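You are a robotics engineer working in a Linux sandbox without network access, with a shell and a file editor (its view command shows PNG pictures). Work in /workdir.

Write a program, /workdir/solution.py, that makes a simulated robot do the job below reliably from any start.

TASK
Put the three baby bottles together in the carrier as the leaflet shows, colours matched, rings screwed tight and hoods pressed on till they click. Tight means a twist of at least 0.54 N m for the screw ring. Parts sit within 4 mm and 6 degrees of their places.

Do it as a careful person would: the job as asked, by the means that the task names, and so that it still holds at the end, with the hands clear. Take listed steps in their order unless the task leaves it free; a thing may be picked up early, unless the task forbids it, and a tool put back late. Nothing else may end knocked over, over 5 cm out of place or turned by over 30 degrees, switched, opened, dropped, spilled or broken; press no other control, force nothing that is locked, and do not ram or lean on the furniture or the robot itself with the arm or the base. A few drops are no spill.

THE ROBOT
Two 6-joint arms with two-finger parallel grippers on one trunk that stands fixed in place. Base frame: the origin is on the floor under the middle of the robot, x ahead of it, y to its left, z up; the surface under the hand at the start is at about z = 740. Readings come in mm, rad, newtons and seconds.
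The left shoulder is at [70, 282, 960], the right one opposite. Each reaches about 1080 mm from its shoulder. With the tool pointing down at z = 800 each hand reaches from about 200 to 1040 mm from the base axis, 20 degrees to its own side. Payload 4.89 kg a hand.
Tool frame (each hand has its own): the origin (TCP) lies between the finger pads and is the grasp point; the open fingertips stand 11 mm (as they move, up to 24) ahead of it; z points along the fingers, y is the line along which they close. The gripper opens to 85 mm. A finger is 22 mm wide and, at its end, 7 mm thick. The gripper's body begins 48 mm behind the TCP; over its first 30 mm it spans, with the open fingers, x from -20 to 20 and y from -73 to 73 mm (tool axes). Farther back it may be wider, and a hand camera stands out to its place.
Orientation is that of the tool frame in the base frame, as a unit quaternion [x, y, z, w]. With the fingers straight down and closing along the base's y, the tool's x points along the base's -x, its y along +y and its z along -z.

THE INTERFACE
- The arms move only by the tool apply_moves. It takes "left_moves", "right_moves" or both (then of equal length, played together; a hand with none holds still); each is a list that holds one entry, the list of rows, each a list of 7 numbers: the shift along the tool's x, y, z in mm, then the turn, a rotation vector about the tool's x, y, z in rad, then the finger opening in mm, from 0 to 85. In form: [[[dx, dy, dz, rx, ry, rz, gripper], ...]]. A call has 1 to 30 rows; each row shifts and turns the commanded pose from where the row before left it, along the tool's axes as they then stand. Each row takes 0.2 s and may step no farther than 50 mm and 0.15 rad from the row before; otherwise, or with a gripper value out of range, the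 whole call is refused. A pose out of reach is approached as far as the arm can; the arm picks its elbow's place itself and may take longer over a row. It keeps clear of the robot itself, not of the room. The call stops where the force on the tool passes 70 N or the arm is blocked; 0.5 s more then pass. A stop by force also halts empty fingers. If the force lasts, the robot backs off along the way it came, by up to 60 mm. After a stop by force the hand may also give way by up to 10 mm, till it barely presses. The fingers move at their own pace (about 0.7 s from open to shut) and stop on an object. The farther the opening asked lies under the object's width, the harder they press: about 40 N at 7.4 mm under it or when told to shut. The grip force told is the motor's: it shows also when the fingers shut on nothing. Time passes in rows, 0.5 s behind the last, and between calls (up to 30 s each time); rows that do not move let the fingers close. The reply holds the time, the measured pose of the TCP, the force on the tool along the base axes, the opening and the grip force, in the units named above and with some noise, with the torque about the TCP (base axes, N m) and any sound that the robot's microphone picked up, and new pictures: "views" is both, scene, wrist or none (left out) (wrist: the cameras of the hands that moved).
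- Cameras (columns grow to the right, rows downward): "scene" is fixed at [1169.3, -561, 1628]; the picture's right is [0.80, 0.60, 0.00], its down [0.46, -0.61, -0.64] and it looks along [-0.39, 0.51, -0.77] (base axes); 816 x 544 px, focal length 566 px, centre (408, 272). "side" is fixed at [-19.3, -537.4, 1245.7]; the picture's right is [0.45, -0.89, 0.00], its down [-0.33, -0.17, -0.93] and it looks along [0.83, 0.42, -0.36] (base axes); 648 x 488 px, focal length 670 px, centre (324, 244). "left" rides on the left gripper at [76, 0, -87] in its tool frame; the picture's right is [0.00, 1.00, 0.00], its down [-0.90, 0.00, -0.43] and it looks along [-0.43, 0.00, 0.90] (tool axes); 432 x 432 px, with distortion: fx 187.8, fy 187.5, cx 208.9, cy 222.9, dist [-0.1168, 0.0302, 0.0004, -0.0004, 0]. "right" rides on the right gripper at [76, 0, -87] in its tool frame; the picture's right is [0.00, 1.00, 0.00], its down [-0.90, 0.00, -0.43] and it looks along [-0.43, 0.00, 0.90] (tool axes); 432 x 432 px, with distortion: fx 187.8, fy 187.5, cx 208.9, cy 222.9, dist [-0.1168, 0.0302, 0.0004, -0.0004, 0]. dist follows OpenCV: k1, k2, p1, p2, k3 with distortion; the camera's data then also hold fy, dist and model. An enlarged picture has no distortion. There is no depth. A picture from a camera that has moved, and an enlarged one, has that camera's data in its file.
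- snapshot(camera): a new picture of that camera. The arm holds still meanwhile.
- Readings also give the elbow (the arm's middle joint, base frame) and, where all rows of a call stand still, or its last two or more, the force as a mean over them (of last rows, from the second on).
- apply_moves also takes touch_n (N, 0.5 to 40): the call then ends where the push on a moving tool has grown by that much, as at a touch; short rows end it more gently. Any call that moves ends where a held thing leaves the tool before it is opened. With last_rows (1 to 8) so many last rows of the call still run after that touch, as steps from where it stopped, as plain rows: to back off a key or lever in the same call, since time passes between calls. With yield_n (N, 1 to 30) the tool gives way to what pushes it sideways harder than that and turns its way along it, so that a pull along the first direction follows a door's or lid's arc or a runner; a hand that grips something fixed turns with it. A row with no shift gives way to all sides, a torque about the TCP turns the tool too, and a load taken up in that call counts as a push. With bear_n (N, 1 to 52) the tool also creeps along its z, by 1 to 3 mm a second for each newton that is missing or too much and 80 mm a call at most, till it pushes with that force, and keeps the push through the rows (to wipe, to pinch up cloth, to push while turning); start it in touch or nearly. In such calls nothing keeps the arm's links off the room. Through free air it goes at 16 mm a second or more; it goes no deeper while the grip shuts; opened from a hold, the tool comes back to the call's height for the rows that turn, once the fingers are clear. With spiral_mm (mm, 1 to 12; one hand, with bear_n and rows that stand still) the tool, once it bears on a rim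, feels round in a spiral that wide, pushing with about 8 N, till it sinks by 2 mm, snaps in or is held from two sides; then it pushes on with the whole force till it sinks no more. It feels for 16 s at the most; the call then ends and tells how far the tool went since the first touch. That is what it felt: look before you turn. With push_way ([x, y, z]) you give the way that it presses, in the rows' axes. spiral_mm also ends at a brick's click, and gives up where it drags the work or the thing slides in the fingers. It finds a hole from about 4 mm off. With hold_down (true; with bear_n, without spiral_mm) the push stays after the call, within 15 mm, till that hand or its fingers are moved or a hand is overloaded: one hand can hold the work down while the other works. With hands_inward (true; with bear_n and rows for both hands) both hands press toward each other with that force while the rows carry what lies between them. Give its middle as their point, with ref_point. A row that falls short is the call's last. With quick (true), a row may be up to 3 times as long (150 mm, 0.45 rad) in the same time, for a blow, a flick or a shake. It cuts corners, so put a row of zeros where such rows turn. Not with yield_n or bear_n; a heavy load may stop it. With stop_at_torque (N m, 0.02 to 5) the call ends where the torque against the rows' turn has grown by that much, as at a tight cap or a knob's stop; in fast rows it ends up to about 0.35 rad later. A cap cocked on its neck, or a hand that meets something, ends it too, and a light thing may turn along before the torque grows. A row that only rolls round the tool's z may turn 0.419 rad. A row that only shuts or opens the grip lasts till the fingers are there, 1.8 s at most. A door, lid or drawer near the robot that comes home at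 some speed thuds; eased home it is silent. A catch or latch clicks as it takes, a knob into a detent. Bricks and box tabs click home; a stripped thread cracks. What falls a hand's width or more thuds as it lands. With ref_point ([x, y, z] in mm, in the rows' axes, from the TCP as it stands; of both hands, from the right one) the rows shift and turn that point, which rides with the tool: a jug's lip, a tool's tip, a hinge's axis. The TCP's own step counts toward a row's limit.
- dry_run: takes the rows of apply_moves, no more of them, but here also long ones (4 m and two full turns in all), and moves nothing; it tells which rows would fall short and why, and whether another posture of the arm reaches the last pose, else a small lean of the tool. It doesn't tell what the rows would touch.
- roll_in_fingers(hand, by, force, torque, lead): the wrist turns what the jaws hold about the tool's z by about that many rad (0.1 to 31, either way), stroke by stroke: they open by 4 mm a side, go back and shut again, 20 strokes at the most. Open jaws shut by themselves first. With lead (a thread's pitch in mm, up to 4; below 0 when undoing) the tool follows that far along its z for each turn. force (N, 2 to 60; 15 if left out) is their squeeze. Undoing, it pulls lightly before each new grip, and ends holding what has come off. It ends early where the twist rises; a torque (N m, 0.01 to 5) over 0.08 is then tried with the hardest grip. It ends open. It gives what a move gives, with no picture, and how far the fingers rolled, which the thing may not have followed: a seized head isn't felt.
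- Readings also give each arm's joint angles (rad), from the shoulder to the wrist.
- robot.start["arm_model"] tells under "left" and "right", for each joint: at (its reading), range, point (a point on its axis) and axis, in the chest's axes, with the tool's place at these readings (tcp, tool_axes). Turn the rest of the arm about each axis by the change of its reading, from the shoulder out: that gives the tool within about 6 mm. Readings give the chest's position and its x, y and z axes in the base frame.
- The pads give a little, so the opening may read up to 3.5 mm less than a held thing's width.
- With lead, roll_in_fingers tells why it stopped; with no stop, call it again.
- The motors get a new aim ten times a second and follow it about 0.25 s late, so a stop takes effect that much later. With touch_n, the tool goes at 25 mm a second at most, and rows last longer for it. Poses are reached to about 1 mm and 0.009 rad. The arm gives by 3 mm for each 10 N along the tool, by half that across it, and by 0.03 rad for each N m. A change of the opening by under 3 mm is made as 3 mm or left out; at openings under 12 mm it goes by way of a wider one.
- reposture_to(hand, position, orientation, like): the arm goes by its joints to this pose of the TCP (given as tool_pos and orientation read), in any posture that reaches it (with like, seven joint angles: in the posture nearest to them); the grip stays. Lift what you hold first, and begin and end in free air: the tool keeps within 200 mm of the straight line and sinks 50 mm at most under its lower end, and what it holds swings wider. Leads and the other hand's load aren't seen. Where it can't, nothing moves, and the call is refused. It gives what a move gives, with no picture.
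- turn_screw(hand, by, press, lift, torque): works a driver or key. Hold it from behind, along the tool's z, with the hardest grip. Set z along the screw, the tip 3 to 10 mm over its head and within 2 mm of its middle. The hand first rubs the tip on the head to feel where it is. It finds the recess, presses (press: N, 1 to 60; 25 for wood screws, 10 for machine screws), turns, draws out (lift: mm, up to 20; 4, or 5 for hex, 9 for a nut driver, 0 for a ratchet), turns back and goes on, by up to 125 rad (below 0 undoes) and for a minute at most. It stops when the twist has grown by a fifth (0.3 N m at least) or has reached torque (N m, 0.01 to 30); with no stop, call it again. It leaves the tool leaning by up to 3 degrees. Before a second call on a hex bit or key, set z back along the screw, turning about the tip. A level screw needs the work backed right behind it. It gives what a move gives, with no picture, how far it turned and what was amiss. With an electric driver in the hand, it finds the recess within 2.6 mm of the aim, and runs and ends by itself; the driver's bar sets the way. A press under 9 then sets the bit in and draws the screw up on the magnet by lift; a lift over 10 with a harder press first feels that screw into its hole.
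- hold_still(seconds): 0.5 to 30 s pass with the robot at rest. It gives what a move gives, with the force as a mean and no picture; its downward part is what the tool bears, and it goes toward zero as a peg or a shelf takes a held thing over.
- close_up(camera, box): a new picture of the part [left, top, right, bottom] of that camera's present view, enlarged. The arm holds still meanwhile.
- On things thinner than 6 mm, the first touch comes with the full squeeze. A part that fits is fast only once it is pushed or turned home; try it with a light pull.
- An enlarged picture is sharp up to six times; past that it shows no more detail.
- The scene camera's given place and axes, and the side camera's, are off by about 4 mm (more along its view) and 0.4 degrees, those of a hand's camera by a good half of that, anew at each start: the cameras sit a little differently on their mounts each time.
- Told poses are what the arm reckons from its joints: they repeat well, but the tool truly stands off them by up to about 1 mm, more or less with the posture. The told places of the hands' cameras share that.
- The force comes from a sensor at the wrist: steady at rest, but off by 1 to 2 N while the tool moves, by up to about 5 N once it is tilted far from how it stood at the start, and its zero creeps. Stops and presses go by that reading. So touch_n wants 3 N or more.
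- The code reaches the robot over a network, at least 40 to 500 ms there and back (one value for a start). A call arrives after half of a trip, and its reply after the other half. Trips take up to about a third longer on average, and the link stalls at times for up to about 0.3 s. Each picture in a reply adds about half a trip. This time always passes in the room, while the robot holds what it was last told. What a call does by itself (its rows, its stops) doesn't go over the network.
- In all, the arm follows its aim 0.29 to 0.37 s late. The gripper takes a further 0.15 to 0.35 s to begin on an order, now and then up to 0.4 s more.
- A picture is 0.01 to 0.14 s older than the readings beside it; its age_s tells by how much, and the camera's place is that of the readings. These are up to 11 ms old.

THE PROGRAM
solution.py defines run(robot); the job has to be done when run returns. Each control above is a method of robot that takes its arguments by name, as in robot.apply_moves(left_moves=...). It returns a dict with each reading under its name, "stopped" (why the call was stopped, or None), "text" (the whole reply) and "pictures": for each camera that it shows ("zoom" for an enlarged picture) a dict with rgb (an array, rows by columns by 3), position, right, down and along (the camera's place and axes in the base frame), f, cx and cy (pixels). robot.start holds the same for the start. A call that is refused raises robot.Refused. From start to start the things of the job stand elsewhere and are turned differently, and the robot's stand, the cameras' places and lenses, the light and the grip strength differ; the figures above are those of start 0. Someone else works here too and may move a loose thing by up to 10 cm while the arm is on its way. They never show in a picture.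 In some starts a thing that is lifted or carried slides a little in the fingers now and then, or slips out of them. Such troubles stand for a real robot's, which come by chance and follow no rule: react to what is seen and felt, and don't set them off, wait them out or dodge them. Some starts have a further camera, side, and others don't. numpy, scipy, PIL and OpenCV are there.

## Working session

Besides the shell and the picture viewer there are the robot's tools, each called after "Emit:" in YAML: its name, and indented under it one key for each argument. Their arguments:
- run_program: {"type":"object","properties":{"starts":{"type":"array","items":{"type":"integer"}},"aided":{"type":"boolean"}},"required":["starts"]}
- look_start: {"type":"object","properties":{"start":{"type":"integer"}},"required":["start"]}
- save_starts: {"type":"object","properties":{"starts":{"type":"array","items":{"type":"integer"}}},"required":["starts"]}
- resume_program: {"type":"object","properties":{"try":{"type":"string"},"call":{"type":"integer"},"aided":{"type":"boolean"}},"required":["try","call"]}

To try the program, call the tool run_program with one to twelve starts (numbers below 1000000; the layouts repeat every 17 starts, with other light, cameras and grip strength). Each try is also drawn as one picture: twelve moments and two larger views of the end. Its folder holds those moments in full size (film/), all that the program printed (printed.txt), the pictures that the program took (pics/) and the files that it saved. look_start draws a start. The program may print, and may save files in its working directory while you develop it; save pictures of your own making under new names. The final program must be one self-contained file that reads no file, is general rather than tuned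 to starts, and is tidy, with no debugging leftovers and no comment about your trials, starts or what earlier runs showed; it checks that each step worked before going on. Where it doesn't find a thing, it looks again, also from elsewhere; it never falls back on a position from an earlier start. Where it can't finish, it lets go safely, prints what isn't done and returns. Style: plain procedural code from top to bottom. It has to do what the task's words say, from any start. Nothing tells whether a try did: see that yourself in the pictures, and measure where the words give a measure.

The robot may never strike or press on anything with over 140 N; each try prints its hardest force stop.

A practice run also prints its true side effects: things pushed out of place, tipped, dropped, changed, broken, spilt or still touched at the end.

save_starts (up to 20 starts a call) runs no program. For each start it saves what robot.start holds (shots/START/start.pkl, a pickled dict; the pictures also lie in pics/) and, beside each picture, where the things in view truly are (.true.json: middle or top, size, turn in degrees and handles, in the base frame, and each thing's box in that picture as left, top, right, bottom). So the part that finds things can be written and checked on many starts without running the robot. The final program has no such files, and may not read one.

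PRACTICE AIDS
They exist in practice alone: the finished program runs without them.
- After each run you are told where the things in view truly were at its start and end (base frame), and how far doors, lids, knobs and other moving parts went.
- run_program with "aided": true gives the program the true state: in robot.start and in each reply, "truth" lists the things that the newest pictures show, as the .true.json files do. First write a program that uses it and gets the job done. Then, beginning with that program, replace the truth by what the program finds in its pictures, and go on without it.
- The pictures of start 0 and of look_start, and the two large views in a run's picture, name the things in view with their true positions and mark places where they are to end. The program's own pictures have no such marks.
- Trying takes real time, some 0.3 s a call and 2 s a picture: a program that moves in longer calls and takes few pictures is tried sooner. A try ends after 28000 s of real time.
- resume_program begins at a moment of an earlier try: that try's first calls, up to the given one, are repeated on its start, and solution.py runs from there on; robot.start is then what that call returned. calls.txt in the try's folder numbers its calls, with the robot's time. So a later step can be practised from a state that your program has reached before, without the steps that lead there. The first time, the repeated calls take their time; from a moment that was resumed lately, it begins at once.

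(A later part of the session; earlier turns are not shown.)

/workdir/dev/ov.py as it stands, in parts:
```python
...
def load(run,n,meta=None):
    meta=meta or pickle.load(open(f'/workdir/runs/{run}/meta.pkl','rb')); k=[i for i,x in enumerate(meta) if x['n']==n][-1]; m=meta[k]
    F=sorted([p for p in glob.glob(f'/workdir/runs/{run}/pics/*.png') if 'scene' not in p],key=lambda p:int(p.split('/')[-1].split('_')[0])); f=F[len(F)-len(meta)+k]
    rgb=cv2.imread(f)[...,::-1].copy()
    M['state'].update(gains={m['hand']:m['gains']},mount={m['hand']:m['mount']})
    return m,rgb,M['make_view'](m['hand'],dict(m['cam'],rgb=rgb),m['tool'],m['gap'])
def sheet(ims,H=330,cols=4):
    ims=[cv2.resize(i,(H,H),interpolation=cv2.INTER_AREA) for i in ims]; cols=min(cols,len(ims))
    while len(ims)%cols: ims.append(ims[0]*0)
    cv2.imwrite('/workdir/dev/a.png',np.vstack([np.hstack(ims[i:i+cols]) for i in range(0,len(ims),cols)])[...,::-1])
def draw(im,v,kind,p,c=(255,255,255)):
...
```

```bash
cd /workdir && cat src/e_job.py
```

```text
# ---------------------------------------------------------------- taking and setting down

def close_on(hand, thing, grip, heading, tilt, hover=55.0):
    """Come down round a thing, checking its place on the way, and shut the fingers on it."""
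    kind, name, planned = thing["kind"], name_of(thing), thing["pose"].copy()
    position, axes = grip_pose(grip, planned, heading, tilt)
    state["opening"][hand] = grip["open"]
    try:
        move_over(hand, position + UP * hover, axes)
    except Trouble:
        thing["failed"].append(axes)
        raise
    if not thing["seat"]:
        take_stock(hand)
    if thing["pose"] is None or np.linalg.norm(thing["pose"][:3] - planned[:3]) > 12:
        raise Trouble(f"the {name} has moved")
    seen, support = look_at(hand, thing, thing["pose"], doubt_for(kind, thing["pose"], 15))
    if support < 0.55:
        if not thing["seat"]:
            lose(thing, planned)
            take_stock(hand)
        raise Trouble(f"the {name} is not where it was")
    thing["pose"] = seen
    position, axes = grip_pose(grip, seen, heading, tilt)
    if clearances(obstacles(thing), hand_points(grip["open"]) @ axes.T + position).min() < thing["margin"] - 1:
        raise Trouble(f"things have moved round the {name}")
    touched = feel_down(hand, position, axes)
    pose, support = look_at(hand, thing, seen, doubt_for(kind, seen, 1 if thing["seat"] and tilt else 8))
    shifted = np.linalg.norm(middle_of(kind, pose) - middle_of(kind, seen))
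    if (touched and tool_pose(hand)[0][2] > position[2] + 2) or support < 0.5 or shifted > 4 \
            or not grip["width"][0] < set_fingers(hand, grip["shut"]) < grip["width"][1]:
        thing["failed"].append(axes)
        rise(hand, hover, grip["open"])
        if not thing["seat"]:
            lose(thing, seen)
        raise Trouble(f"the fingers did not get hold of the {name}")


def pick_up(hand, thing, goal):
    """Take a loose part with a grip in which it can be set down in the goal's pose."""
    kind, (cost, heading, tilt, name) = thing["kind"], plan_grip(hand, thing, goal)
    if cost >= NO_WAY:
        raise Trouble(f"there is no room to take the {name_of(thing)}")
    park(OTHER[hand])
    close_on(hand, thing, GRIPS[name], heading, tilt)
    before = thing["pose"]
    pose, support = fit_pose(grip_view(hand, thing, before), thing, before, doubt_for(kind, before, 5))
    thing.update(grip=GRIPS[name], tilt=tilt, failed=[], margin=MARGIN, bound_for=None)
    note_in_hand(hand, thing, pose if support > 0.55 else before)


def ways_to_slide(hand, pose):
    """The changes of its pose that a part between the pads is likely to suffer, the likeliest first."""
    position, axes = tool_pose(hand)
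    across, lever = axes[:, 1], pose[:3] - position - 10 * axes[:, 2]
    along = np.cross(across, UP)
    shifts = [np.append(shift, np.zeros(3)) for shift in (0.5 * across, 6 * UP, 1.5 * along)]
    return shifts + [np.append(np.cross(turn, lever), turn * [1, 1, 0]) for turn in (0.12 * across, 0.015 * along)]


def check_load(hand):
    """Feel that the hand still holds its part, and see how, for it may have slid.

    Returns whether its pose in the fingers is known well.  Of the slid parts only a vent shows its lean clearly.
    """
    thing, expected = state["held"][hand], held_pose(hand)
    if reading(hand, "grasp_force") < 1.0:
        lose_load(hand)
    view, ways = grip_view(hand, thing, expected), ways_to_slide(hand, expected)
    still = fit_pose(view, thing, expected, ways[:1], (3, 1.5))
    slid = [fit_pose(view, thing, expected, ways[:count]) for count in (2, len(ways))]
    pose, support = next((fit for fit in [still] + slid if fit[1] > 0.7), still)
    if thing["kind"] == "vent":
        pose, support = slid[-1]
    if support > 0.4:
        note_in_hand(hand, thing, pose)
    return support > 0.4 and (pose is still[0] or thing["kind"] == "vent")


def setting_pose(hand, goal, heading, above):
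    """The tool's pose at which the part in the hand is this far above the goal's pose."""
    thing = state["held"][hand]
    axes = axes_of(goal) @ orientation(heading, thing["tilt"])
    axes = turn_matrix(turn_onto(axes @ thing["in_hand"][1], axes_of(goal)[:, 2])) @ axes
    return goal[:3] + UP * above - axes @ thing["in_hand"][0], axes


def let_go(hand, clear):
    """Open the fingers and draw the hand up.  Returns the pose at which the part was left."""
    thing, pose = state["held"][hand], held_pose(hand)
    thing["pose"], state["held"][hand] = pose, None
    rise(hand, clear, thing["grip"]["open"])
    return pose


def spot_costs(hands, needed, keep_clear=()):
    """How far each cell falls short of a place to put a part: in reach, with room, away from the carrier's front."""
    room = cv2.distanceTransform(state["bare"].astype(np.uint8), cv2.DIST_L2, 5) * CELL
    points = np.dstack([GRID, np.full(room.shape, TABLE_Z)])
    room = np.minimum(room, gaps_to(obstacles(), points)[0].min(axis=0) - 15)
    for pose in (things("carrier")[0]["pose"], *keep_clear):
        for forward in (0, 80, 150):
            front = np.append(placed(np.array([0.0, -forward, 0.0]), pose), pose[3:])
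            room = np.minimum(room, side_distance(points, "carrier", front) - 10)
    cost = np.maximum(0, needed - room) + np.maximum(0, GRID[..., 1] - 350)
    for hand in hands:
        cost += np.maximum(0, np.linalg.norm(GRID - arm_base(hand)[:2], axis=-1) - 840)
    return cost


def free_spot(hands, near, needed, keep_clear=()):
    """The nearest good place to put a part."""
    cost = np.linalg.norm(GRID - near[:2], axis=-1) + 20 * spot_costs(hands, needed, keep_clear)
    return np.append(GRID.reshape(-1, 2)[cost.argmin()], TABLE_Z)


def lying_poses(kind, spot):
    return [resting(kind, spot, LEANS[kind][0], heading) for heading in range(0, 360, 45)]


def put_down(hand, goal):
    """Set the part in the hand down on the table in this pose, and see how it has come to rest."""
    thing = state["held"][hand]
    kind, heading = thing["kind"], best_heading(hand, thing["grip"], goal, thing["tilt"], thing)[1]
    move_over(hand, *setting_pose(hand, goal, heading, 30))
    check_load(hand)
    feel_down(hand, *setting_pose(hand, goal, heading, -4), step=2.5)
    let_go(hand, 55)
    thing["pose"], support = look_at(hand, thing, goal, doubt_for(kind, goal, 10))
    if support < 0.55:
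        lose(thing, goal)


def put_away(hand):
    """Set down on a free place whatever the hand holds."""
    thing = state["held"][hand]
    if thing:
        kind, spot = thing["kind"], free_spot([hand], tool_pose(hand)[0], 60)
        goals = lying_poses(kind, spot) if kind == "vent" or abs(thing["tilt"]) > 60 else [resting(kind, spot)]
        put_down(hand, min(goals, key=lambda goal: best_heading(hand, thing["grip"], goal, thing["tilt"], thing)))


def plan_shift(thing, keep_clear=()):
    """(cost, hand, goal) for bringing a part to a free place: upright, or else so laid that it can be stood up."""
    kind, fallen, options = thing["kind"], has_fallen(thing["pose"]), []
    handler = HANDLER[kind]
    for hand in (handler, OTHER[handler]):
        spot = free_spot({hand, handler}, middle_of(kind, thing["pose"]), 60 if fallen else 48, keep_clear)
        standing = resting(kind, spot + UP * READY[kind])
        cost = NO_WAY if kind == "vent" else plan_grip(hand, thing, standing)[0]
        options.append((cost, hand, standing))
        for goal in lying_poses(kind, spot) if fallen and cost >= NO_WAY else []:
            follow_up = plan_grip(handler, dict(thing, pose=goal, failed=[]), standing)[0]
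            if follow_up < NO_WAY:
                options.append((plan_grip(hand, thing, goal)[0] + follow_up, hand, goal))
        if min(option[0] for option in options) < NO_WAY:
            break
    return min(options, key=lambda option: option[0])


def set_aside(thing, keep_clear=()):
    """Bring a loose part to a free place.  Returns whether there was a way to."""
    cost, hand, goal = plan_shift(thing, keep_clear)
    if cost < NO_WAY:
        pick_up(hand, thing, goal)
        put_down(hand, goal)
    return cost < NO_WAY


def strokes(hand, thing, ahead):
    """(cost, openings, first pose, last pose) of the ways to move a fallen part ahead and touch nothing else.

    A long part is pushed with shut fingers.  A short one is taken between them, any way round, and dragged.
    """
    kind, pose, pushed = thing["kind"], thing["pose"], thing["kind"] in BALANCE
    others, own, hull = obstacles(thing), [(kind, *column) for column in columns(kind, pose)], hull_of(kind, pose)
    aim = placed(UP * BALANCE[kind], pose) if pushed else hull.mean(axis=0)
    aim[2] = max(aim[2] - 12, TABLE_Z + 3.5)
    gaps = [np.maximum(*gaps_to(others, hull + step * ahead)) for step in range(0, 71, 10)]
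    if np.any(gaps < np.minimum(gaps[0], 3) - 2):
        return
    for heading, tilt in product(outward(hand, aim) + np.arange(-90, 91, 15), GRIPS["sweep"]["tilts"]):
        first, axes = grip_pose(GRIPS["sweep"], upright(*aim), heading, tilt)
        openings = [0, 0] if pushed else np.ptp(hull @ axes[:, 1]) + np.array([12, -12])
        points = np.vstack([hand_points(opening) for opening in set(openings)])
        if pushed:
            cloud = arm_points(hand, points, first, axes)
            back = next((step for step in range(20, 111, 5) if clearances(own, cloud - step * ahead)[:-1].min() > 4), 0)
            if not back or ahead @ axes[:, 2] < -0.1:
                continue
            first, last = first - back * ahead, first + 35 * ahead
        else:
            first = first + 5 * (ahead @ unit(heading)) * unit(heading)
            last = first + 65 * ahead
        cloud = arm_points(hand, points, first, axes)
        clear = min(clearances(others, cloud + shift).min() for shift in np.linspace(0, last - first, 8))
        spare = min(posture(hand, np.append(end[:2], CARRY_Z), axes)[0] for end in (first, last))
        if clear > thing["margin"] and spare > 6:
            cost = 3 * max(0, 8 - clear) + 0.2 * tilt + 0.1 * np.linalg.norm(last - first) + 0.5 * openings[0]
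            yield cost + 60 * times_failed(thing, axes), openings, (first, axes), (last, axes)


def plan_sweep(thing):
    """(hand, openings, first pose, last pose) of the stroke that leaves a fallen part in the best place, or None."""
    handler, middle = HANDLER[thing["kind"]], middle_of(thing["kind"], thing["pose"])
    costs, spot = spot_costs([handler], 60), free_spot([handler], middle, 60)

    def place_cost(ahead):
        end = middle + 65 * ahead
        crowding = sample(costs, (end[None, :2] - GRID[0, 0])[:, ::-1] / CELL, NO_WAY)[0]
        return crowding + 0.5 * np.linalg.norm((spot - end)[:2]) + NO_WAY * (end[0] < TABLE_FRONT + 50)

    for hand, ahead in product((handler, OTHER[handler]), sorted(map(unit, range(0, 360, 15)), key=place_cost)):
        options = list(strokes(hand, thing, ahead)) if place_cost(ahead) < NO_WAY else []
        if options:
            return hand, *min(options, key=lambda option: option[0])[1:]
    return None


def sweep_out(thing):
    """Move a fallen part along the table, toward where there is room.  Returns whether there was a way to."""
    plan = plan_sweep(thing) if has_fallen(thing["pose"]) else None
    if plan:
        hand, (wide, narrow), first, last = plan
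        thing["failed"].append(first[1])
        park(OTHER[hand])
        state["opening"][hand] = max(wide, 14)
        move_over(hand, first[0] + UP * 70, first[1])
        set_fingers(hand, wide)
        lose(thing, middle_of(thing["kind"], thing["pose"]) + (last[0] - first[0]) / 2)
        if not feel_down(hand, *first):
            set_fingers(hand, narrow)
            play(hand, [tool_pose(hand)] + leg(first, last, pace=0.08), touch_n=5.0)
        rise(hand, 70, wide)
    return plan is not None


def make_room(place, apart_from=None):
    """Set aside the nearest loose part to a place that can be set aside."""
    def distance(thing):
        return np.linalg.norm((middle_of(thing["kind"], thing["pose"]) - place)[:2])

    for thing in sorted((thing for thing in loose_parts() if thing["pose"] is not None), key=distance):
        if thing is not apart_from and distance(thing) < 170 and set_aside(thing):
            return
    raise Trouble("no room can be made for the hand")


def persist(step, *arguments, attempts=9):
    """Do a step, trying again as long as it runs into trouble and attempts are left."""
    for left in reversed(range(attempts)):
        try:
            return step(*arguments)
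        except Trouble as trouble:
            if not left:
                raise
            print(f"Trying again: {trouble}.")


# ---------------------------------------------------------------- the carrier

def well_place(pose, along):
    return placed(np.array([along, 0.0, SEATED["bottle"]]), pose)


def out_of_reach(pose):
    """By how much the farthest well lies beyond where both hands can work at it."""
    return max(np.linalg.norm((well_place(pose, along) - arm_base(hand))[:2]) - limit
               for hand, limit in WELL_REACH.items() for along in (-WELL_PITCH, WELL_PITCH))


def plan_carrier():
    """The best pose within reach to slide the carrier to, and the loose parts that are in its way."""
    start = things("carrier")[0]["pose"]
    parts = [thing for thing in loose_parts() if thing["pose"] is not None and thing["kind"] != "vent"]
    spots = np.array([middle_of(thing["kind"], thing["pose"]) for thing in parts])
    radii = np.array([BULK[thing["kind"]][0][0] for thing in parts])
    floor = state["bare"] | (side_distance(GRID, "carrier", start) < 25)
    for spot in spots:
        floor |= side_distance(GRID, "part", spot) < 50
    room = cv2.distanceTransform(floor.astype(np.uint8), cv2.DIST_L2, 5) * CELL
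    options = []
    for dx, dy, turn in product(range(-180, 41, 10), range(-100, 101, 10), range(-24, 25, 4)):
        goal = start + upright(dx, dy, 0, turn)
        if out_of_reach(goal) > 0 or abs(np.degrees(goal[5]) + 90) > 22:
            continue
        way = np.linspace(start, goal, 6)[1:]
        rim = np.array([placed(MESHES["carrier"][1], pose)[:, :2] for pose in way])
        if sample(room, ((rim - GRID[0, 0]) / CELL)[..., ::-1]).min() < 10:
            continue
        gaps = np.array([side_distance(spots, "carrier", pose) - radii for pose in way])
        blocking = (gaps.min(axis=0) < 7) | (gaps[-1] < 18)
        cost = 0.3 * np.hypot(dx, dy) + 0.4 * abs(turn) + 0.3 * abs(np.degrees(goal[5]) + 90)
        cost += np.sum(np.where(blocking, 60, np.maximum(0, 40 - gaps[-1])))
        options.append((cost, goal, [thing for thing, hit in zip(parts, blocking) if hit]))
    if not options:
        raise Trouble("there is no room for the carrier within reach")
    return min(options, key=lambda option: option[0])[1:]


def wall_grip(pose, height):
    """The tool's pose across the front wall of the carrier's middle well."""
    return placed(np.array([0.0, -34.5, height]), pose), orientation(np.degrees(pose[5]) + 180)


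def draw_carrier_near():
    """Slide the empty carrier to where both hands reach all of its wells."""
    carrier = things("carrier")[0]
    for hand in PARKED:
        put_away(hand)
    account_for()
    park("left")
    find_carrier("right")
    if out_of_reach(carrier["pose"]) < 6:
        return
    goal, in_the_way = plan_carrier()
    for thing in in_the_way:
        if thing["pose"] is None or not set_aside(thing, np.linspace(carrier["pose"], goal, 3)):
            raise Trouble(f"the {name_of(thing)} cannot be taken out of the carrier's way")
    park("left")
    state["opening"]["right"] = 32
    move_over("right", *wall_grip(carrier["pose"], 110))
    take_stock("right")
    refit_carrier("right")
    goal, in_the_way = plan_carrier()
    if in_the_way:
        raise Trouble("something is in the carrier's way")
    touched = feel_down("right", *wall_grip(carrier["pose"], 38))
    support = fit_pose(wide_view("right"), carrier, carrier["pose"], (3, 3, 0, 0, 0, 0.02), (6, 3, 2))[1]
    if not touched and support > 0.45 and 11 < set_fingers("right", 3) < 20:
        if not travel("right", wall_grip(carrier["pose"], 41), wall_grip(goal, 41), pace=0.35):
            feel_down("right", *wall_grip(goal, 37.5), step=1.5)
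            note_carrier(goal)
    rise("right", 70, 32)
    find_carrier("right")
    if out_of_reach(carrier["pose"]) > 8:
        raise Trouble("the carrier is not yet within reach")


# ---------------------------------------------------------------- the bottles

def built_in(kind, colour):
    return [thing for thing in things(kind) if thing["seat"] == colour]


def seat_of(kind, colour):
    """Where the foot of this part of the bottle belongs: centred on the parts that guide it, which have some play."""
    if kind == "bottle":
        return upright(*well_place(things("carrier")[0]["pose"], state["wells"][colour]))
    centres = [thing["pose"][:2] for guide in GUIDES[kind] for thing in built_in(guide, colour)]
    return upright(*np.mean(centres, axis=0), TABLE_Z + SEATED[kind])


def note_dropped_in():
    """A vent that has dropped into an empty bottle is where it belongs."""
    for vent, bottle in product(things("vent"), things("bottle")):
        if vent["pose"] is not None and bottle["seat"] and not built_in("vent", bottle["seat"]):
            if np.linalg.norm(vent["pose"][:3] - seat_of("vent", bottle["seat"])[:3]) < 8:
                vent["seat"] = bottle["seat"]


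def fetch(kind, colour):
    """Take this bottle's part, or the handiest of like ones, once it is found, upright and has room round it."""
    hand, seat = HANDLER[kind], seat_of(kind, colour)
    for _ in range(6):
        group = things(kind, colour) or [thing for thing in things(kind) if not thing["seat"]]
        account_for(group)
        note_dropped_in()
        if built_in(kind, colour):
            return
        options = [(plan_grip(hand, t, seat)[0], t) for t in group if t["pose"] is not None and not t["seat"]]
        if not options:
            raise Trouble(f"the {name_of(group[0])} cannot be found")
        options.sort(key=lambda option: option[0])
        cost, thing = options[0]
        if cost < NO_WAY and (kind == "vent" or not has_fallen(thing["pose"])):
            return pick_up(hand, thing, seat)
        if min(best_heading(hand, GRIPS[kind], seat, tilt, thing)[0] for tilt in GRIPS[kind]["tilts"]) >= NO_WAY:
            make_room(seat[:3])
        elif not any(remedy(part) for remedy in (set_aside, sweep_out) for _, part in options):
            thing["margin"] = max(thing["margin"] - MARGIN, -2 * MARGIN)
            make_room(middle_of(kind, thing["pose"]), thing)
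    raise Trouble(f"the {name_of(thing)} cannot be got hold of")


def lower_onto(hand, seat, heading):
    """Feel the part in the hand down onto its seat.  Where it catches on a rim, lift it and try a little to a side.

    Returns whether it went down.
    """
    slack = SLACK[state["held"][hand]["kind"]]
    for ahead, aside in NUDGES:
        aim = seat + upright(*(ahead * unit(heading) + aside * unit(heading + 90)))
        if not feel_down(hand, *setting_pose(hand, aim, heading, slack + 3)):
            feel_down(hand, *setting_pose(hand, aim, heading, -1.5), step=1.5)
        if reading(hand, "grasp_force") < 1.0:
            lose_load(hand)
        if held_pose(hand)[2] < seat[2] + slack:
            return True
        rise(hand, 5)
    return False


def fit_part(kind, colour):
    """Bring a part to its seat on the bottle of this colour, push it home and check that it sits there."""
    hand = HANDLER[kind]
    thing = state["held"][hand]
    put_away(OTHER[hand])
    if not (thing and thing["kind"] == kind and thing["bound_for"] == colour):
        put_away(hand)
        fetch(kind, colour)
        thing = state["held"][hand]
        if not thing:
            return
    thing["bound_for"], seat = colour, seat_of(kind, colour)
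    heading = best_heading(hand, thing["grip"], seat, thing["tilt"], thing)[1]
    beside, above = gaps_to(obstacles(), seat[:3])
    hover = 12 - above[beside < 1].min()
    move_over(hand, *setting_pose(hand, seat, heading, hover))
    if not check_load(hand):
        put_away(hand)
        raise Trouble(f"the {name_of(thing)} sat askew in the fingers")
    if kind == "bottle":
        refit_carrier(hand)
    else:
        refit_bottle(hand, colour)
    seat = seat_of(kind, colour)
    if not lower_onto(hand, seat, heading):
        thing["bound_for"] = None
        raise Trouble(f"the {name_of(thing)} did not go down onto its seat")
    if kind == "ring":
        play(hand, twisted(tool_pose(hand), seat[:3], np.radians(70), 0.12), **bear_down(hand, 8))
    if kind == "hood":
        state["heard"] = ""
        play(hand, [tool_pose(hand)] * 9, **bear_down(hand, 30))
        thing["clicked"] = "snap" in state["heard"]
    left_at = let_go(hand, max(hover, 55))
    expected = upright(*seat[:2], max(left_at[2], seat[2]) if kind == "ring" else seat[2])
    pose, support = look_at(hand, thing, expected, (5, 5, 0, 0, 0, 0))
    if not thing["clicked"] and (support < 0.5 or np.linalg.norm(pose[:2] - seat[:2]) > 4):
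        lose(thing, left_at)
        raise Trouble(f"the {name_of(thing)} does not sit in its place")
    thing["pose"], thing["seat"] = pose, colour


def screw_tight(ring, heading):
    """Turn the ring stroke by stroke about a heading of the right hand.  Returns the twist that it bore."""
    grip, stroke = GRIPS["ring"], np.radians(90)
    zero, snug, torque = reading("right", "ft_torque")[2], False, 0.0
    close_on("right", ring, grip, heading + 48, 0)
    for _ in range(9):
        centre, first, turned = ring["pose"][:3], tool_pose("right")[1], 0.0
        while turned < stroke - 0.05 and torque < TIGHT:
            if snug:
                poses = twisted(tool_pose("right"), centre, min(0.07, (TIGHT + 0.15 - torque) / 4), 0.04)
                play("right", poses + poses[-1:] * 2)
                torque = reading("right", "ft_torque")[2] - zero
            else:
                snug = play("right", twisted(tool_pose("right"), centre, stroke, 0.1), stop_at_torque=0.25)
            now = np.linalg.norm(Rotation.from_matrix(first.T @ tool_pose("right")[1]).as_rotvec())
            turned = max(now, turned + 0.02) if snug else stroke
        ring["pose"][2] = max(centre[2] - THREAD_PITCH * turned / (2 * np.pi), TABLE_Z + SEATED["ring"])
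        if torque >= TIGHT:
            break
        state["opening"]["right"] = 58
        start = tool_pose("right")
        play("right", [start] * 2 + leg(start, grip_pose(grip, ring["pose"], heading + 48, 0)))
        set_fingers("right", grip["shut"] - 3)
    rise("right", 70, grip["open"])
    return torque


def tighten(colour):
    """Hold the bottle with the left hand and screw its ring tight with the right one."""
    bottle, ring, grip = things("bottle", colour)[0], things("ring", colour)[0], GRIPS["body"]
    for hand in PARKED:
        put_away(hand)
    account_for()
    across = np.degrees(things("carrier")[0]["pose"][5]) + 90
    cost, heading = best_heading("left", grip, bottle["pose"], 58, bottle, across + np.arange(-18, 19, 6))
    if cost >= NO_WAY:
        make_room(bottle["pose"][:3] - 90 * unit(across))
        raise Trouble(f"there was no room to hold the {colour} bottle")
    park("right")
    position, axes = grip_pose(grip, bottle["pose"], heading, 58)
    state["opening"]["left"] = grip["open"]
    move_over("left", position + UP * 115, axes)
    refit_bottle("left", colour)
    close_on("left", bottle, grip, heading, 58, hover=115.0)
    try:
        ring["pose"][:2] = bottle["pose"][:2]
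        position, axes = grip_pose(GRIPS["ring"], ring["pose"], heading + 48, 0)
        move_over("right", position + UP * 100 + unit(heading - 90) * 100, axes)
        torque = screw_tight(ring, heading)
    finally:
        set_fingers("left", grip["open"])
        park("right")
        rise("left", 115)
    if torque < TIGHT:
        raise Trouble(f"the {colour} ring does not come tight")


def put_hood_on(colour):
    """Fit the hood; if it has not clicked in the hand, press on it from above with the shut fingers."""
    hood = things("hood", colour)[0]
    if not hood["seat"]:
        fit_part("hood", colour)
    if hood["clicked"]:
        return
    top = hood["pose"][:3] + UP * (BULK["hood"][0][1] + 24)
    axes = orientation(best_heading("right", GRIPS["hood"], hood["pose"], 0, hood)[1])
    move_over("right", top + UP * 40, axes)
    refit_bottle("right", colour)
    set_fingers("right", 0)
    state["heard"] = ""
    if feel_down("right", np.append(hood["pose"][:2], top[2] - 4), axes, step=3):
        play("right", [tool_pose("right")] * 11, **bear_down("right", 50))
    rise("right", 50)
    hood["clicked"] = "snap" in state["heard"]
    if not hood["clicked"]:
        raise Trouble(f"the {colour} hood does not click")


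# ---------------------------------------------------------------- the job

def survey(hand):
    """Calibrate a hand's camera and find the parts on its side."""
    def unseen():
        return [thing for thing in loose_parts() if thing["pose"] is None and HANDLER[thing["kind"]] == hand]

    calibrate(hand)
    look_around(hand, unseen)
    for thing in unseen():
        lose(thing, PARKED[hand])
    park(hand)


def note_rack():
    """The rack stands under the row of vents."""
    row = np.array([vent["pose"][:2] for vent in things("vent") if vent["pose"] is not None])
    if len(row) > 1:
        dx, dy = row[-1] - row[0]
        things("rack")[0]["pose"] = upright(*row.mean(axis=0), TABLE_Z, np.degrees(np.arctan2(dy, dx)))


def clear_away(hand):
    put_away(hand)
    if reading(hand, "grasp_force") > 1.0:
        rise(hand, 115, 70)
    park(hand)


def do_job():
    """Do each step for all three bottles, in the leaflet's order.  Returns what is left undone."""
    try:
        for hand in PARKED:
            persist(survey, hand, attempts=2)
        note_rack()
        persist(draw_carrier_near)
    except Trouble as trouble:
        return [f"none of the bottles is put together, because {trouble}"]
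    from_right = sorted(COLOURS, key=state["wells"].get, reverse=True)
    steps = [("standing it in the carrier", partial(fit_part, "bottle"), from_right),
             ("putting in its vent", partial(fit_part, "vent"), from_right),
             ("putting on its teat", partial(fit_part, "teat"), from_right),
             ("putting on its ring", partial(fit_part, "ring"), from_right[::-1]),
             ("tightening its ring", tighten, from_right),
             ("pressing on its hood", put_hood_on, from_right[::-1])]
    undone = {}
    for name, step, colours in steps:
        for colour in [colour for colour in colours if colour not in undone]:
            try:
                persist(step, colour)
            except Trouble as trouble:
                undone[colour] = f"the {colour} bottle from {name} on, because {trouble}"
    return list(undone.values())


def run(robot):
    parts = [(kind, colour) for kind in ("bottle", "ring", "hood") for colour in COLOURS]
    parts += [("teat", "latex"), ("vent", "green")] * 3 + [("carrier", "white"), ("rack", "white")]
    state.update(robot=robot, reply=dict(robot.start), heard="", gains={}, wide={}, wells={},
                 mount={hand: np.zeros(6) for hand in PARKED}, opening=dict.fromkeys(PARKED, 85.0),
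                 held=dict.fromkeys(PARKED), bare=np.zeros(GRID.shape[:2], bool),
                 things=[dict(kind=kind, colour=colour, pose=None, lost_at=None, given_up=False, failed=[],
                              margin=MARGIN, bound_for=None, seat=None, clicked=False) for kind, colour in parts])
    undone = do_job()
    for hand in PARKED:
        try:
            persist(clear_away, hand, attempts=3)
        except Trouble as trouble:
            undone.append(f"drawing back the {hand} hand, because {trouble}")
    print("\n".join(f"Not done: {what}." for what in undone) or "All three bottles are put together.")
```

View /workdir/runs/041_start5007/film.png

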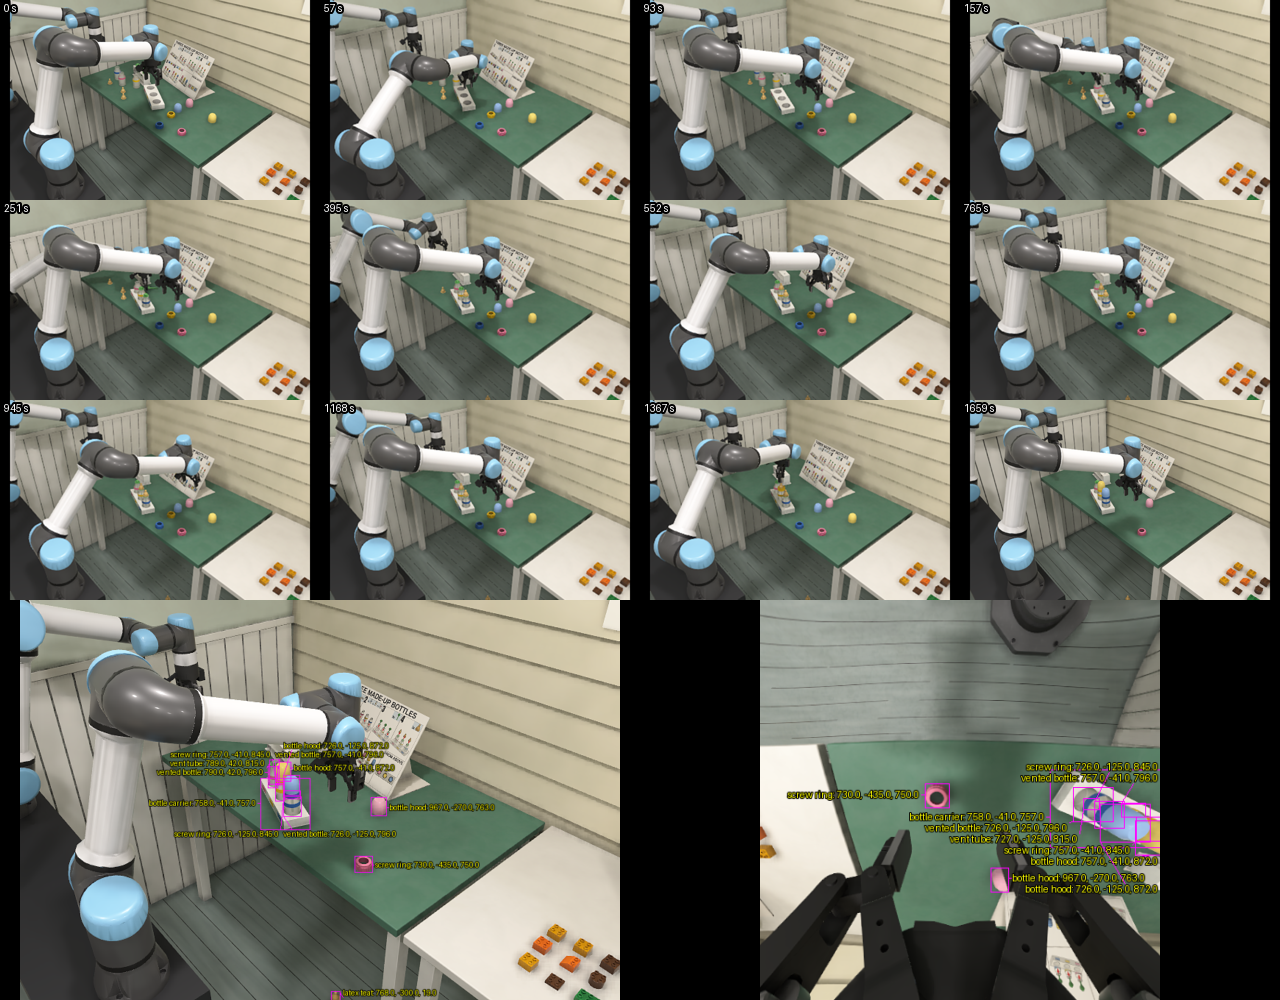

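```bash
cd /workdir && ls runs/041_start5007/film; ls runs/041_start5007/pics | grep png | head -300 | tr '\n' ' '; echo; sed -n 1,420p runs/041_start5007/calls.txt | awk '{printf "%s:%s:%s ", $1,$2,substr($NF,1,5)}'
```

```text
00_0s.png
01_57s.png
02_93s.png
03_157s.png
04_251s.png
05_395s.png
06_552s.png
07_765s.png
08_945s.png
09_1168s.png
10_1367s.png
11_1659s.png
000_left.png 000_right.png 000_scene.png 000_side.png 002_left.png 003_zoom.png 004_zoom.png 005_zoom.png 006_zoom.png 007_zoom.png 008_zoom.png 009_zoom.png 010_zoom.png 011_zoom.png 014_left.png 015_zoom.png 016_zoom.png 017_zoom.png 018_zoom.png 020_zoom.png 021_zoom.png 022_zoom.png 023_zoom.png 026_left.png 027_zoom.png 028_zoom.png 029_zoom.png 030_zoom.png 031_zoom.png 032_zoom.png 033_zoom.png 037_right.png 038_zoom.png 039_zoom.png 040_zoom.png 041_zoom.png 042_zoom.png 043_zoom.png 044_zoom.png 045_zoom.png 048_right.png 049_zoom.png 050_zoom.png 051_zoom.png 052_zoom.png 053_zoom.png 054_zoom.png 057_right.png 058_zoom.png 059_zoom.png 060_zoom.png 061_zoom.png 062_zoom.png 066_right.png 067_right.png 070_right.png 071_right.png 073_right.png 074_right.png 077_right.png 078_right.png 081_right.png 082_right.png 085_right.png 093_right.png 094_right.png 098_left.png 099_zoom.png 102_zoom.png 104_zoom.png 108_zoom.png 109_left.png 114_zoom.png 117_left.png 118_zoom.png 120_zoom.png 122_zoom.png 125_zoom.png 126_left.png 131_zoom.png 133_left.png 134_zoom.png 137_zoom.png 139_zoom.png 141_zoom.png 142_left.png 147_zoom.png 150_left.png 151_zoom.png 153_zoom.png 155_zoom.png 158_zoom.png 159_zoom.png 164_zoom.png 166_left.png 167_zoom.png 170_zoom.png 172_zoom.png 174_zoom.png 175_zoom.png 180_zoom.png 182_left.png 184_zoom.png 186_zoom.png 188_zoom.png 193_left.png 194_zoom.png 196_left.png 197_zoom.png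 200_zoom.png 202_zoom.png 204_zoom.png 208_zoom.png 211_left.png 212_zoom.png 215_zoom.png 217_zoom.png 223_zoom.png 224_zoom.png 228_zoom.png 231_left.png 232_zoom.png 234_zoom.png 236_zoom.png 238_zoom.png 239_zoom.png 244_zoom.png 246_left.png 247_zoom.png 249_zoom.png 251_zoom.png 254_zoom.png 255_zoom.png 259_zoom.png 261_left.png 262_zoom.png 264_left.png 266_left.png 269_left.png 271_left.png 273_left.png 275_left.png 277_left.png 280_left.png 283_right.png 284_zoom.png 286_right.png 287_zoom.png 289_right.png 290_zoom.png 293_right.png 294_zoom.png 295_zoom.png 297_right.png 298_zoom.png 300_right.png 301_zoom.png 302_zoom.png 304_right.png 305_zoom.png 308_right.png 309_zoom.png 311_right.png 312_zoom.png 315_left.png 316_zoom.png 317_zoom.png 318_zoom.png 320_zoom.png 323_zoom.png 325_zoom.png 326_zoom.png 330_zoom.png 332_left.png 333_zoom.png 335_left.png 337_left.png 340_left.png 342_left.png 344_left.png 346_left.png 348_left.png 350_left.png 354_right.png 355_zoom.png 357_right.png 358_zoom.png 360_right.png 361_zoom.png 363_right.png 364_zoom.png 365_zoom.png 367_right.png 368_zoom.png 371_right.png 372_zoom.png 373_zoom.png 375_right.png 376_zoom.png 378_right.png 379_zoom.png 381_right.png 382_zoom.png 385_left.png 386_zoom.png 388_left.png 391_left.png 393_left.png 395_left.png 397_left.png 399_left.png 401_left.png 403_left.png 407_right.png 408_zoom.png 410_right.png 412_right.png 413_zoom.png 415_right.png 416_zoom.png 417_zoom.png 419_right.png 420_zoom.png 423_right.png 424_zoom.png 425_zoom.png 427_right.png 428_zoom.png 430_right.png 431_zoom.png 433_right.png 434_zoom.png 435_zoom.png 438_left.png 439_zoom.png 441_left.png 443_left.png 446_left.png 448_left.png 450_left.png 452_left.png 454_left.png 456_left.png 459_right.png 460_zoom.png 462_right.png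 465_right.png 466_zoom.png 468_right.png 469_zoom.png 470_zoom.png 472_right.png 473_zoom.png 475_right.png 476_zoom.png 477_zoom.png 479_right.png 480_zoom.png 482_right.png 483_zoom.png 485_right.png 486_zoom.png 490_left.png 491_zoom.png 493_left.png 495_left.png 497_left.png 499_left.png 501_left.png 503_left.png 505_left.png 507_left.png 511_right.png 512_zoom.png 514_right.png 515_zoom.png 517_right.png 518_zoom.png 520_right.png 521_zoom.png 522_zoom.png 524_right.png 525_zoom.png 527_right.png 528_zoom.png 529_zoom.png 531_right.png 532_zoom.png 535_right.png 536_zoom.png 538_right.png 539_zoom.png 542_left.png 543_zoom.png 545_left.png 547_left.png 549_left.png 551_left.png 553_left.png 555_left.png 
1:2.4:apply 2:2.5:snaps 3:2.8:close 4:3.1:close 5:3.4:close 6:3.8:close 7:4.1:close 8:4.3:close 9:4.7:close 10:5.0:close 11:5.2:close 12:9.1:apply 13:9.2:snaps 14:9.5:close 15:9.8:close 16:10.1:close 17:10.5:close 18:10.8:close 19:11.1:close 20:11.4:close 21:11.7:close 22:18.2:apply 23:18.4:snaps 24:18.7:close 25:18.9:close 26:19.4:close 27:19.6:close 28:19.9:close 29:20.2:close 30:20.5:close 31:24.6:apply 32:27.0:apply 33:27.1:snaps 34:27.5:close 35:27.7:close 36:28.0:close 37:28.3:close 38:28.6:close 39:28.8:close 40:29.1:close 41:29.4:close 42:33.3:apply 43:33.5:snaps 44:33.8:close 45:34.0:close 46:34.3:close 47:34.6:close 48:34.9:close 49:35.1:close 50:41.7:apply 51:41.9:snaps 52:42.2:close 53:42.5:close 54:42.7:close 55:43.0:close 56:43.3:close 57:47.4:apply 58:51.0:apply 59:51.2:snaps 60:51.6:snaps 61:56.5:apply 62:56.7:snaps 63:57.0:snaps 64:61.0:apply 65:61.1:snaps 66:61.7:snaps 67:63.4:apply 68:63.6:snaps 69:64.0:snaps 70:69.0:apply 71:69.2:snaps 72:69.5:snaps 73:74.6:apply 74:74.8:snaps 75:76.5:apply 76:78.9:apply 77:80.7:apply 78:83.1:apply 79:87.1:apply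 80:87.2:snaps 81:87.7:snaps 82:92.7:apply 83:95.3:apply 84:95.4:snaps 85:95.9:close 86:99.6:apply 87:99.8:close 88:101.7:apply 89:101.8:close 90:108.2:apply 91:109.9:apply 92:110.1:close 93:110.3:snaps 94:113.0:apply 95:115.4:apply 96:117.6:apply 97:117.8:close 98:122.0:apply 99:122.2:snaps 100:122.8:close 101:126.2:apply 102:126.4:close 103:128.3:apply 104:128.4:close 105:132.2:apply 106:132.3:close 107:132.6:snaps 108:135.3:apply 109:137.5:apply 110:139.7:apply 111:139.8:close 112:144.1:apply 113:144.2:snaps 114:144.7:close 115:148.2:apply 116:148.4:close 117:150.3:apply 118:150.4:close 119:154.1:apply 120:154.3:close 121:154.6:snaps 122:157.2:apply 123:159.6:apply 124:161.8:apply 125:162.0:close 126:166.9:apply 127:167.1:snaps 128:167.4:close 129:171.1:apply 130:171.2:close 131:173.5:apply 132:173.7:close 133:179.2:apply 134:179.4:close 135:179.7:close 136:184.0:apply 137:186.9:apply 138:189.3:apply 139:189.5:close 140:195.4:apply 141:195.6:snaps 142:195.9:close 143:199.4:apply 144:199.6:close 145:201.9:apply 146:202.0:close 147:207.4:apply 148:207.6:close 149:207.8:close 150:212.1:apply 151:215.3:apply 152:217.7:apply 153:217.9:close 154:223.2:apply 155:223.3:snaps 156:223.6:close 157:227.1:apply 158:227.2:close 159:229.8:apply 160:229.9:close 161:234.2:apply 162:236.0:apply 163:238.2:apply 164:238.3:snaps 165:239.7:close 166:246.4:apply 167:246.6:snaps 168:246.9:close 169:250.6:apply 170:250.7:close 171:253.1:apply 172:253.2:close 173:258.9:apply 174:259.1:close 175:263.4:apply 176:265.6:apply 177:265.7:close 178:270.6:apply 179:276.1:apply 180:276.2:snaps 181:276.6:close 182:280.5:apply 183:280.7:close 184:283.0:apply 185:283.3:close 186:286.0:apply 187:292.8:apply 188:294.0:apply 189:295.4:apply 190:295.5:close 191:295.8:close 192:300.3:apply 193:303.3:apply 194:305.7:apply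 195:305.9:close 196:312.6:apply 197:312.7:snaps 198:313.1:close 199:316.6:apply 200:316.8:close 201:319.3:apply 202:319.4:close 203:326.0:apply 204:326.1:close 205:326.4:close 206:328.2:apply 207:330.8:apply 208:333.0:apply 209:333.2:close 210:338.8:apply 211:338.9:snaps 212:339.4:close 213:342.9:apply 214:343.0:close 215:345.3:apply 216:345.5:close 217:349.5:apply 218:349.6:close 219:349.9:close 220:351.6:apply 221:354.1:apply 222:356.3:apply 223:356.5:close 224:358.4:apply 225:358.5:snaps 226:359.5:close 227:362.8:apply 228:362.9:snaps 229:367.0:apply 230:367.2:snaps 231:373.2:apply 232:373.4:snaps 233:377.4:apply 234:377.6:snaps 235:384.2:apply 236:384.3:snaps 237:388.5:apply 238:388.7:snaps 239:391.6:apply 240:391.7:snaps 241:394.5:apply 242:394.7:snaps 243:397.6:apply 244:400.8:apply 245:400.9:snaps 246:401.9:close 247:405.6:apply 248:405.7:snaps 249:406.6:close 250:410.9:apply 251:411.0:snaps 252:413.1:close 253:417.8:apply 254:417.9:snaps 255:419.0:close 256:419.9:close 257:424.0:apply 258:424.1:snaps 259:425.6:close 260:432.2:apply 261:432.4:snaps 262:433.4:close 263:434.3:close 264:438.4:apply 265:438.6:snaps 266:440.0:close 267:443.3:apply 268:443.5:snaps 269:444.3:close 270:447.0:apply 271:447.1:snaps 272:448.6:close 273:452.9:apply 274:455.9:apply 275:456.0:snaps 276:456.6:close 277:458.0:close 278:458.5:close 279:462.2:apply 280:462.3:close 281:464.9:apply 282:465.0:close 283:469.6:apply 284:469.7:close 285:470.0:close 286:471.7:apply 287:474.1:apply 288:476.5:apply 289:476.7:close 290:478.7:apply 291:478.9:snaps 292:479.7:close 293:482.9:apply 294:483.0:snaps 295:487.1:apply 296:487.3:snaps 297:493.3:apply 298:493.5:snaps 299:497.4:apply 300:497.6:snaps 301:504.1:apply 302:504.3:snaps 303:508.4:apply 304:508.6:snaps 305:511.5:apply 306:511.6:snaps 307:514.4:apply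 308:514.5:snaps 309:517.4:apply 310:520.6:apply 311:520.8:snaps 312:521.8:close 313:525.4:apply 314:525.6:snaps 315:526.5:close 316:530.7:apply 317:530.9:snaps 318:532.9:close 319:537.5:apply 320:537.7:snaps 321:538.6:close 322:539.5:close 323:543.6:apply 324:543.8:snaps 325:545.3:close 326:551.9:apply 327:552.1:snaps 328:553.1:close 329:554.0:close 330:558.1:apply 331:558.2:snaps 332:559.7:close 333:563.0:apply 334:563.1:snaps 335:564.0:close 336:566.7:apply 337:566.8:snaps 338:568.3:close 339:571.3:apply 340:574.8:apply 341:574.9:snaps 342:575.8:close 343:578.9:apply 344:579.1:snaps 345:583.4:apply 346:583.5:snaps 347:590.1:apply 348:590.2:snaps 349:594.1:apply 350:594.3:snaps 351:600.8:apply 352:601.0:snaps 353:605.1:apply 354:605.3:snaps 355:608.2:apply 356:608.4:snaps 357:611.1:apply 358:611.2:snaps 359:614.1:apply 360:617.4:apply 361:617.5:snaps 362:618.5:close 363:622.1:apply 364:622.2:snaps 365:626.9:apply 366:627.1:snaps 367:629.3:close 368:633.9:apply 369:634.0:snaps 370:635.0:close 371:635.9:close 372:640.0:apply 373:640.1:snaps 374:641.6:close 375:648.2:apply 376:648.4:snaps 377:649.4:close 378:650.4:close 379:654.4:apply 380:654.6:snaps 381:656.1:close 382:659.3:apply 383:659.5:snaps 384:660.4:close 385:663.0:apply 386:663.1:snaps 387:664.1:close 388:665.1:close 389:668.1:apply 390:671.5:apply 391:671.7:snaps 392:672.6:close 393:675.8:apply 394:676.0:snaps 395:680.0:apply 396:680.2:snaps 397:686.8:apply 398:686.9:snaps 399:690.8:apply 400:691.0:snaps 401:697.7:apply 402:697.9:snaps 403:702.0:apply 404:702.1:snaps 405:705.1:apply 406:705.2:snaps 407:708.0:apply 408:708.1:snaps 409:711.0:apply 410:714.2:apply 411:714.4:snaps 412:715.3:close 413:718.9:apply 414:719.1:snaps 415:723.7:apply 416:723.9:snaps 417:726.0:close 418:730.6:apply 419:730.8:snaps 420:731.8:close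 
```

```bash
cd /workdir && cat > dev/sheet2.py <<'EOF'
import sys, glob, cv2, numpy as np
run, a, b = sys.argv[1], int(sys.argv[2]), int(sys.argv[3])
w = int(sys.argv[4]) if len(sys.argv) > 4 else 320
cols = 1600 // w
fs = [f for f in sorted(glob.glob(f"/workdir/runs/{run}/pics/*.png")) if a <= int(f.split('/')[-1].split('_')[0]) <= b]
tiles = []
for f in fs:
    im = cv2.imread(f); s = w / max(im.shape[:2]); im = cv2.resize(im, None, fx=s, fy=s, interpolation=cv2.INTER_AREA)
    t = np.zeros((w, w, 3), np.uint8); t[:im.shape[0], :im.shape[1]] = im
    cv2.putText(t, f.split('/')[-1][:-4], (3, 14), 0, 0.5, (0, 255, 255), 1)
    tiles.append(t)
while len(tiles) % cols: tiles.append(np.zeros((w, w, 3), np.uint8))
cv2.imwrite("/workdir/dev/a.png", np.vstack([np.hstack(tiles[i:i + cols]) for i in range(0, len(tiles), cols)]))
EOF
python3 dev/sheet2.py 041_start5007 231 266 320; cp dev/a.png dev/a1.png; python3 dev/sheet2.py 041_start5007 311 340 320; cp dev/a.png dev/a2.png
```

```text
(no output)
```

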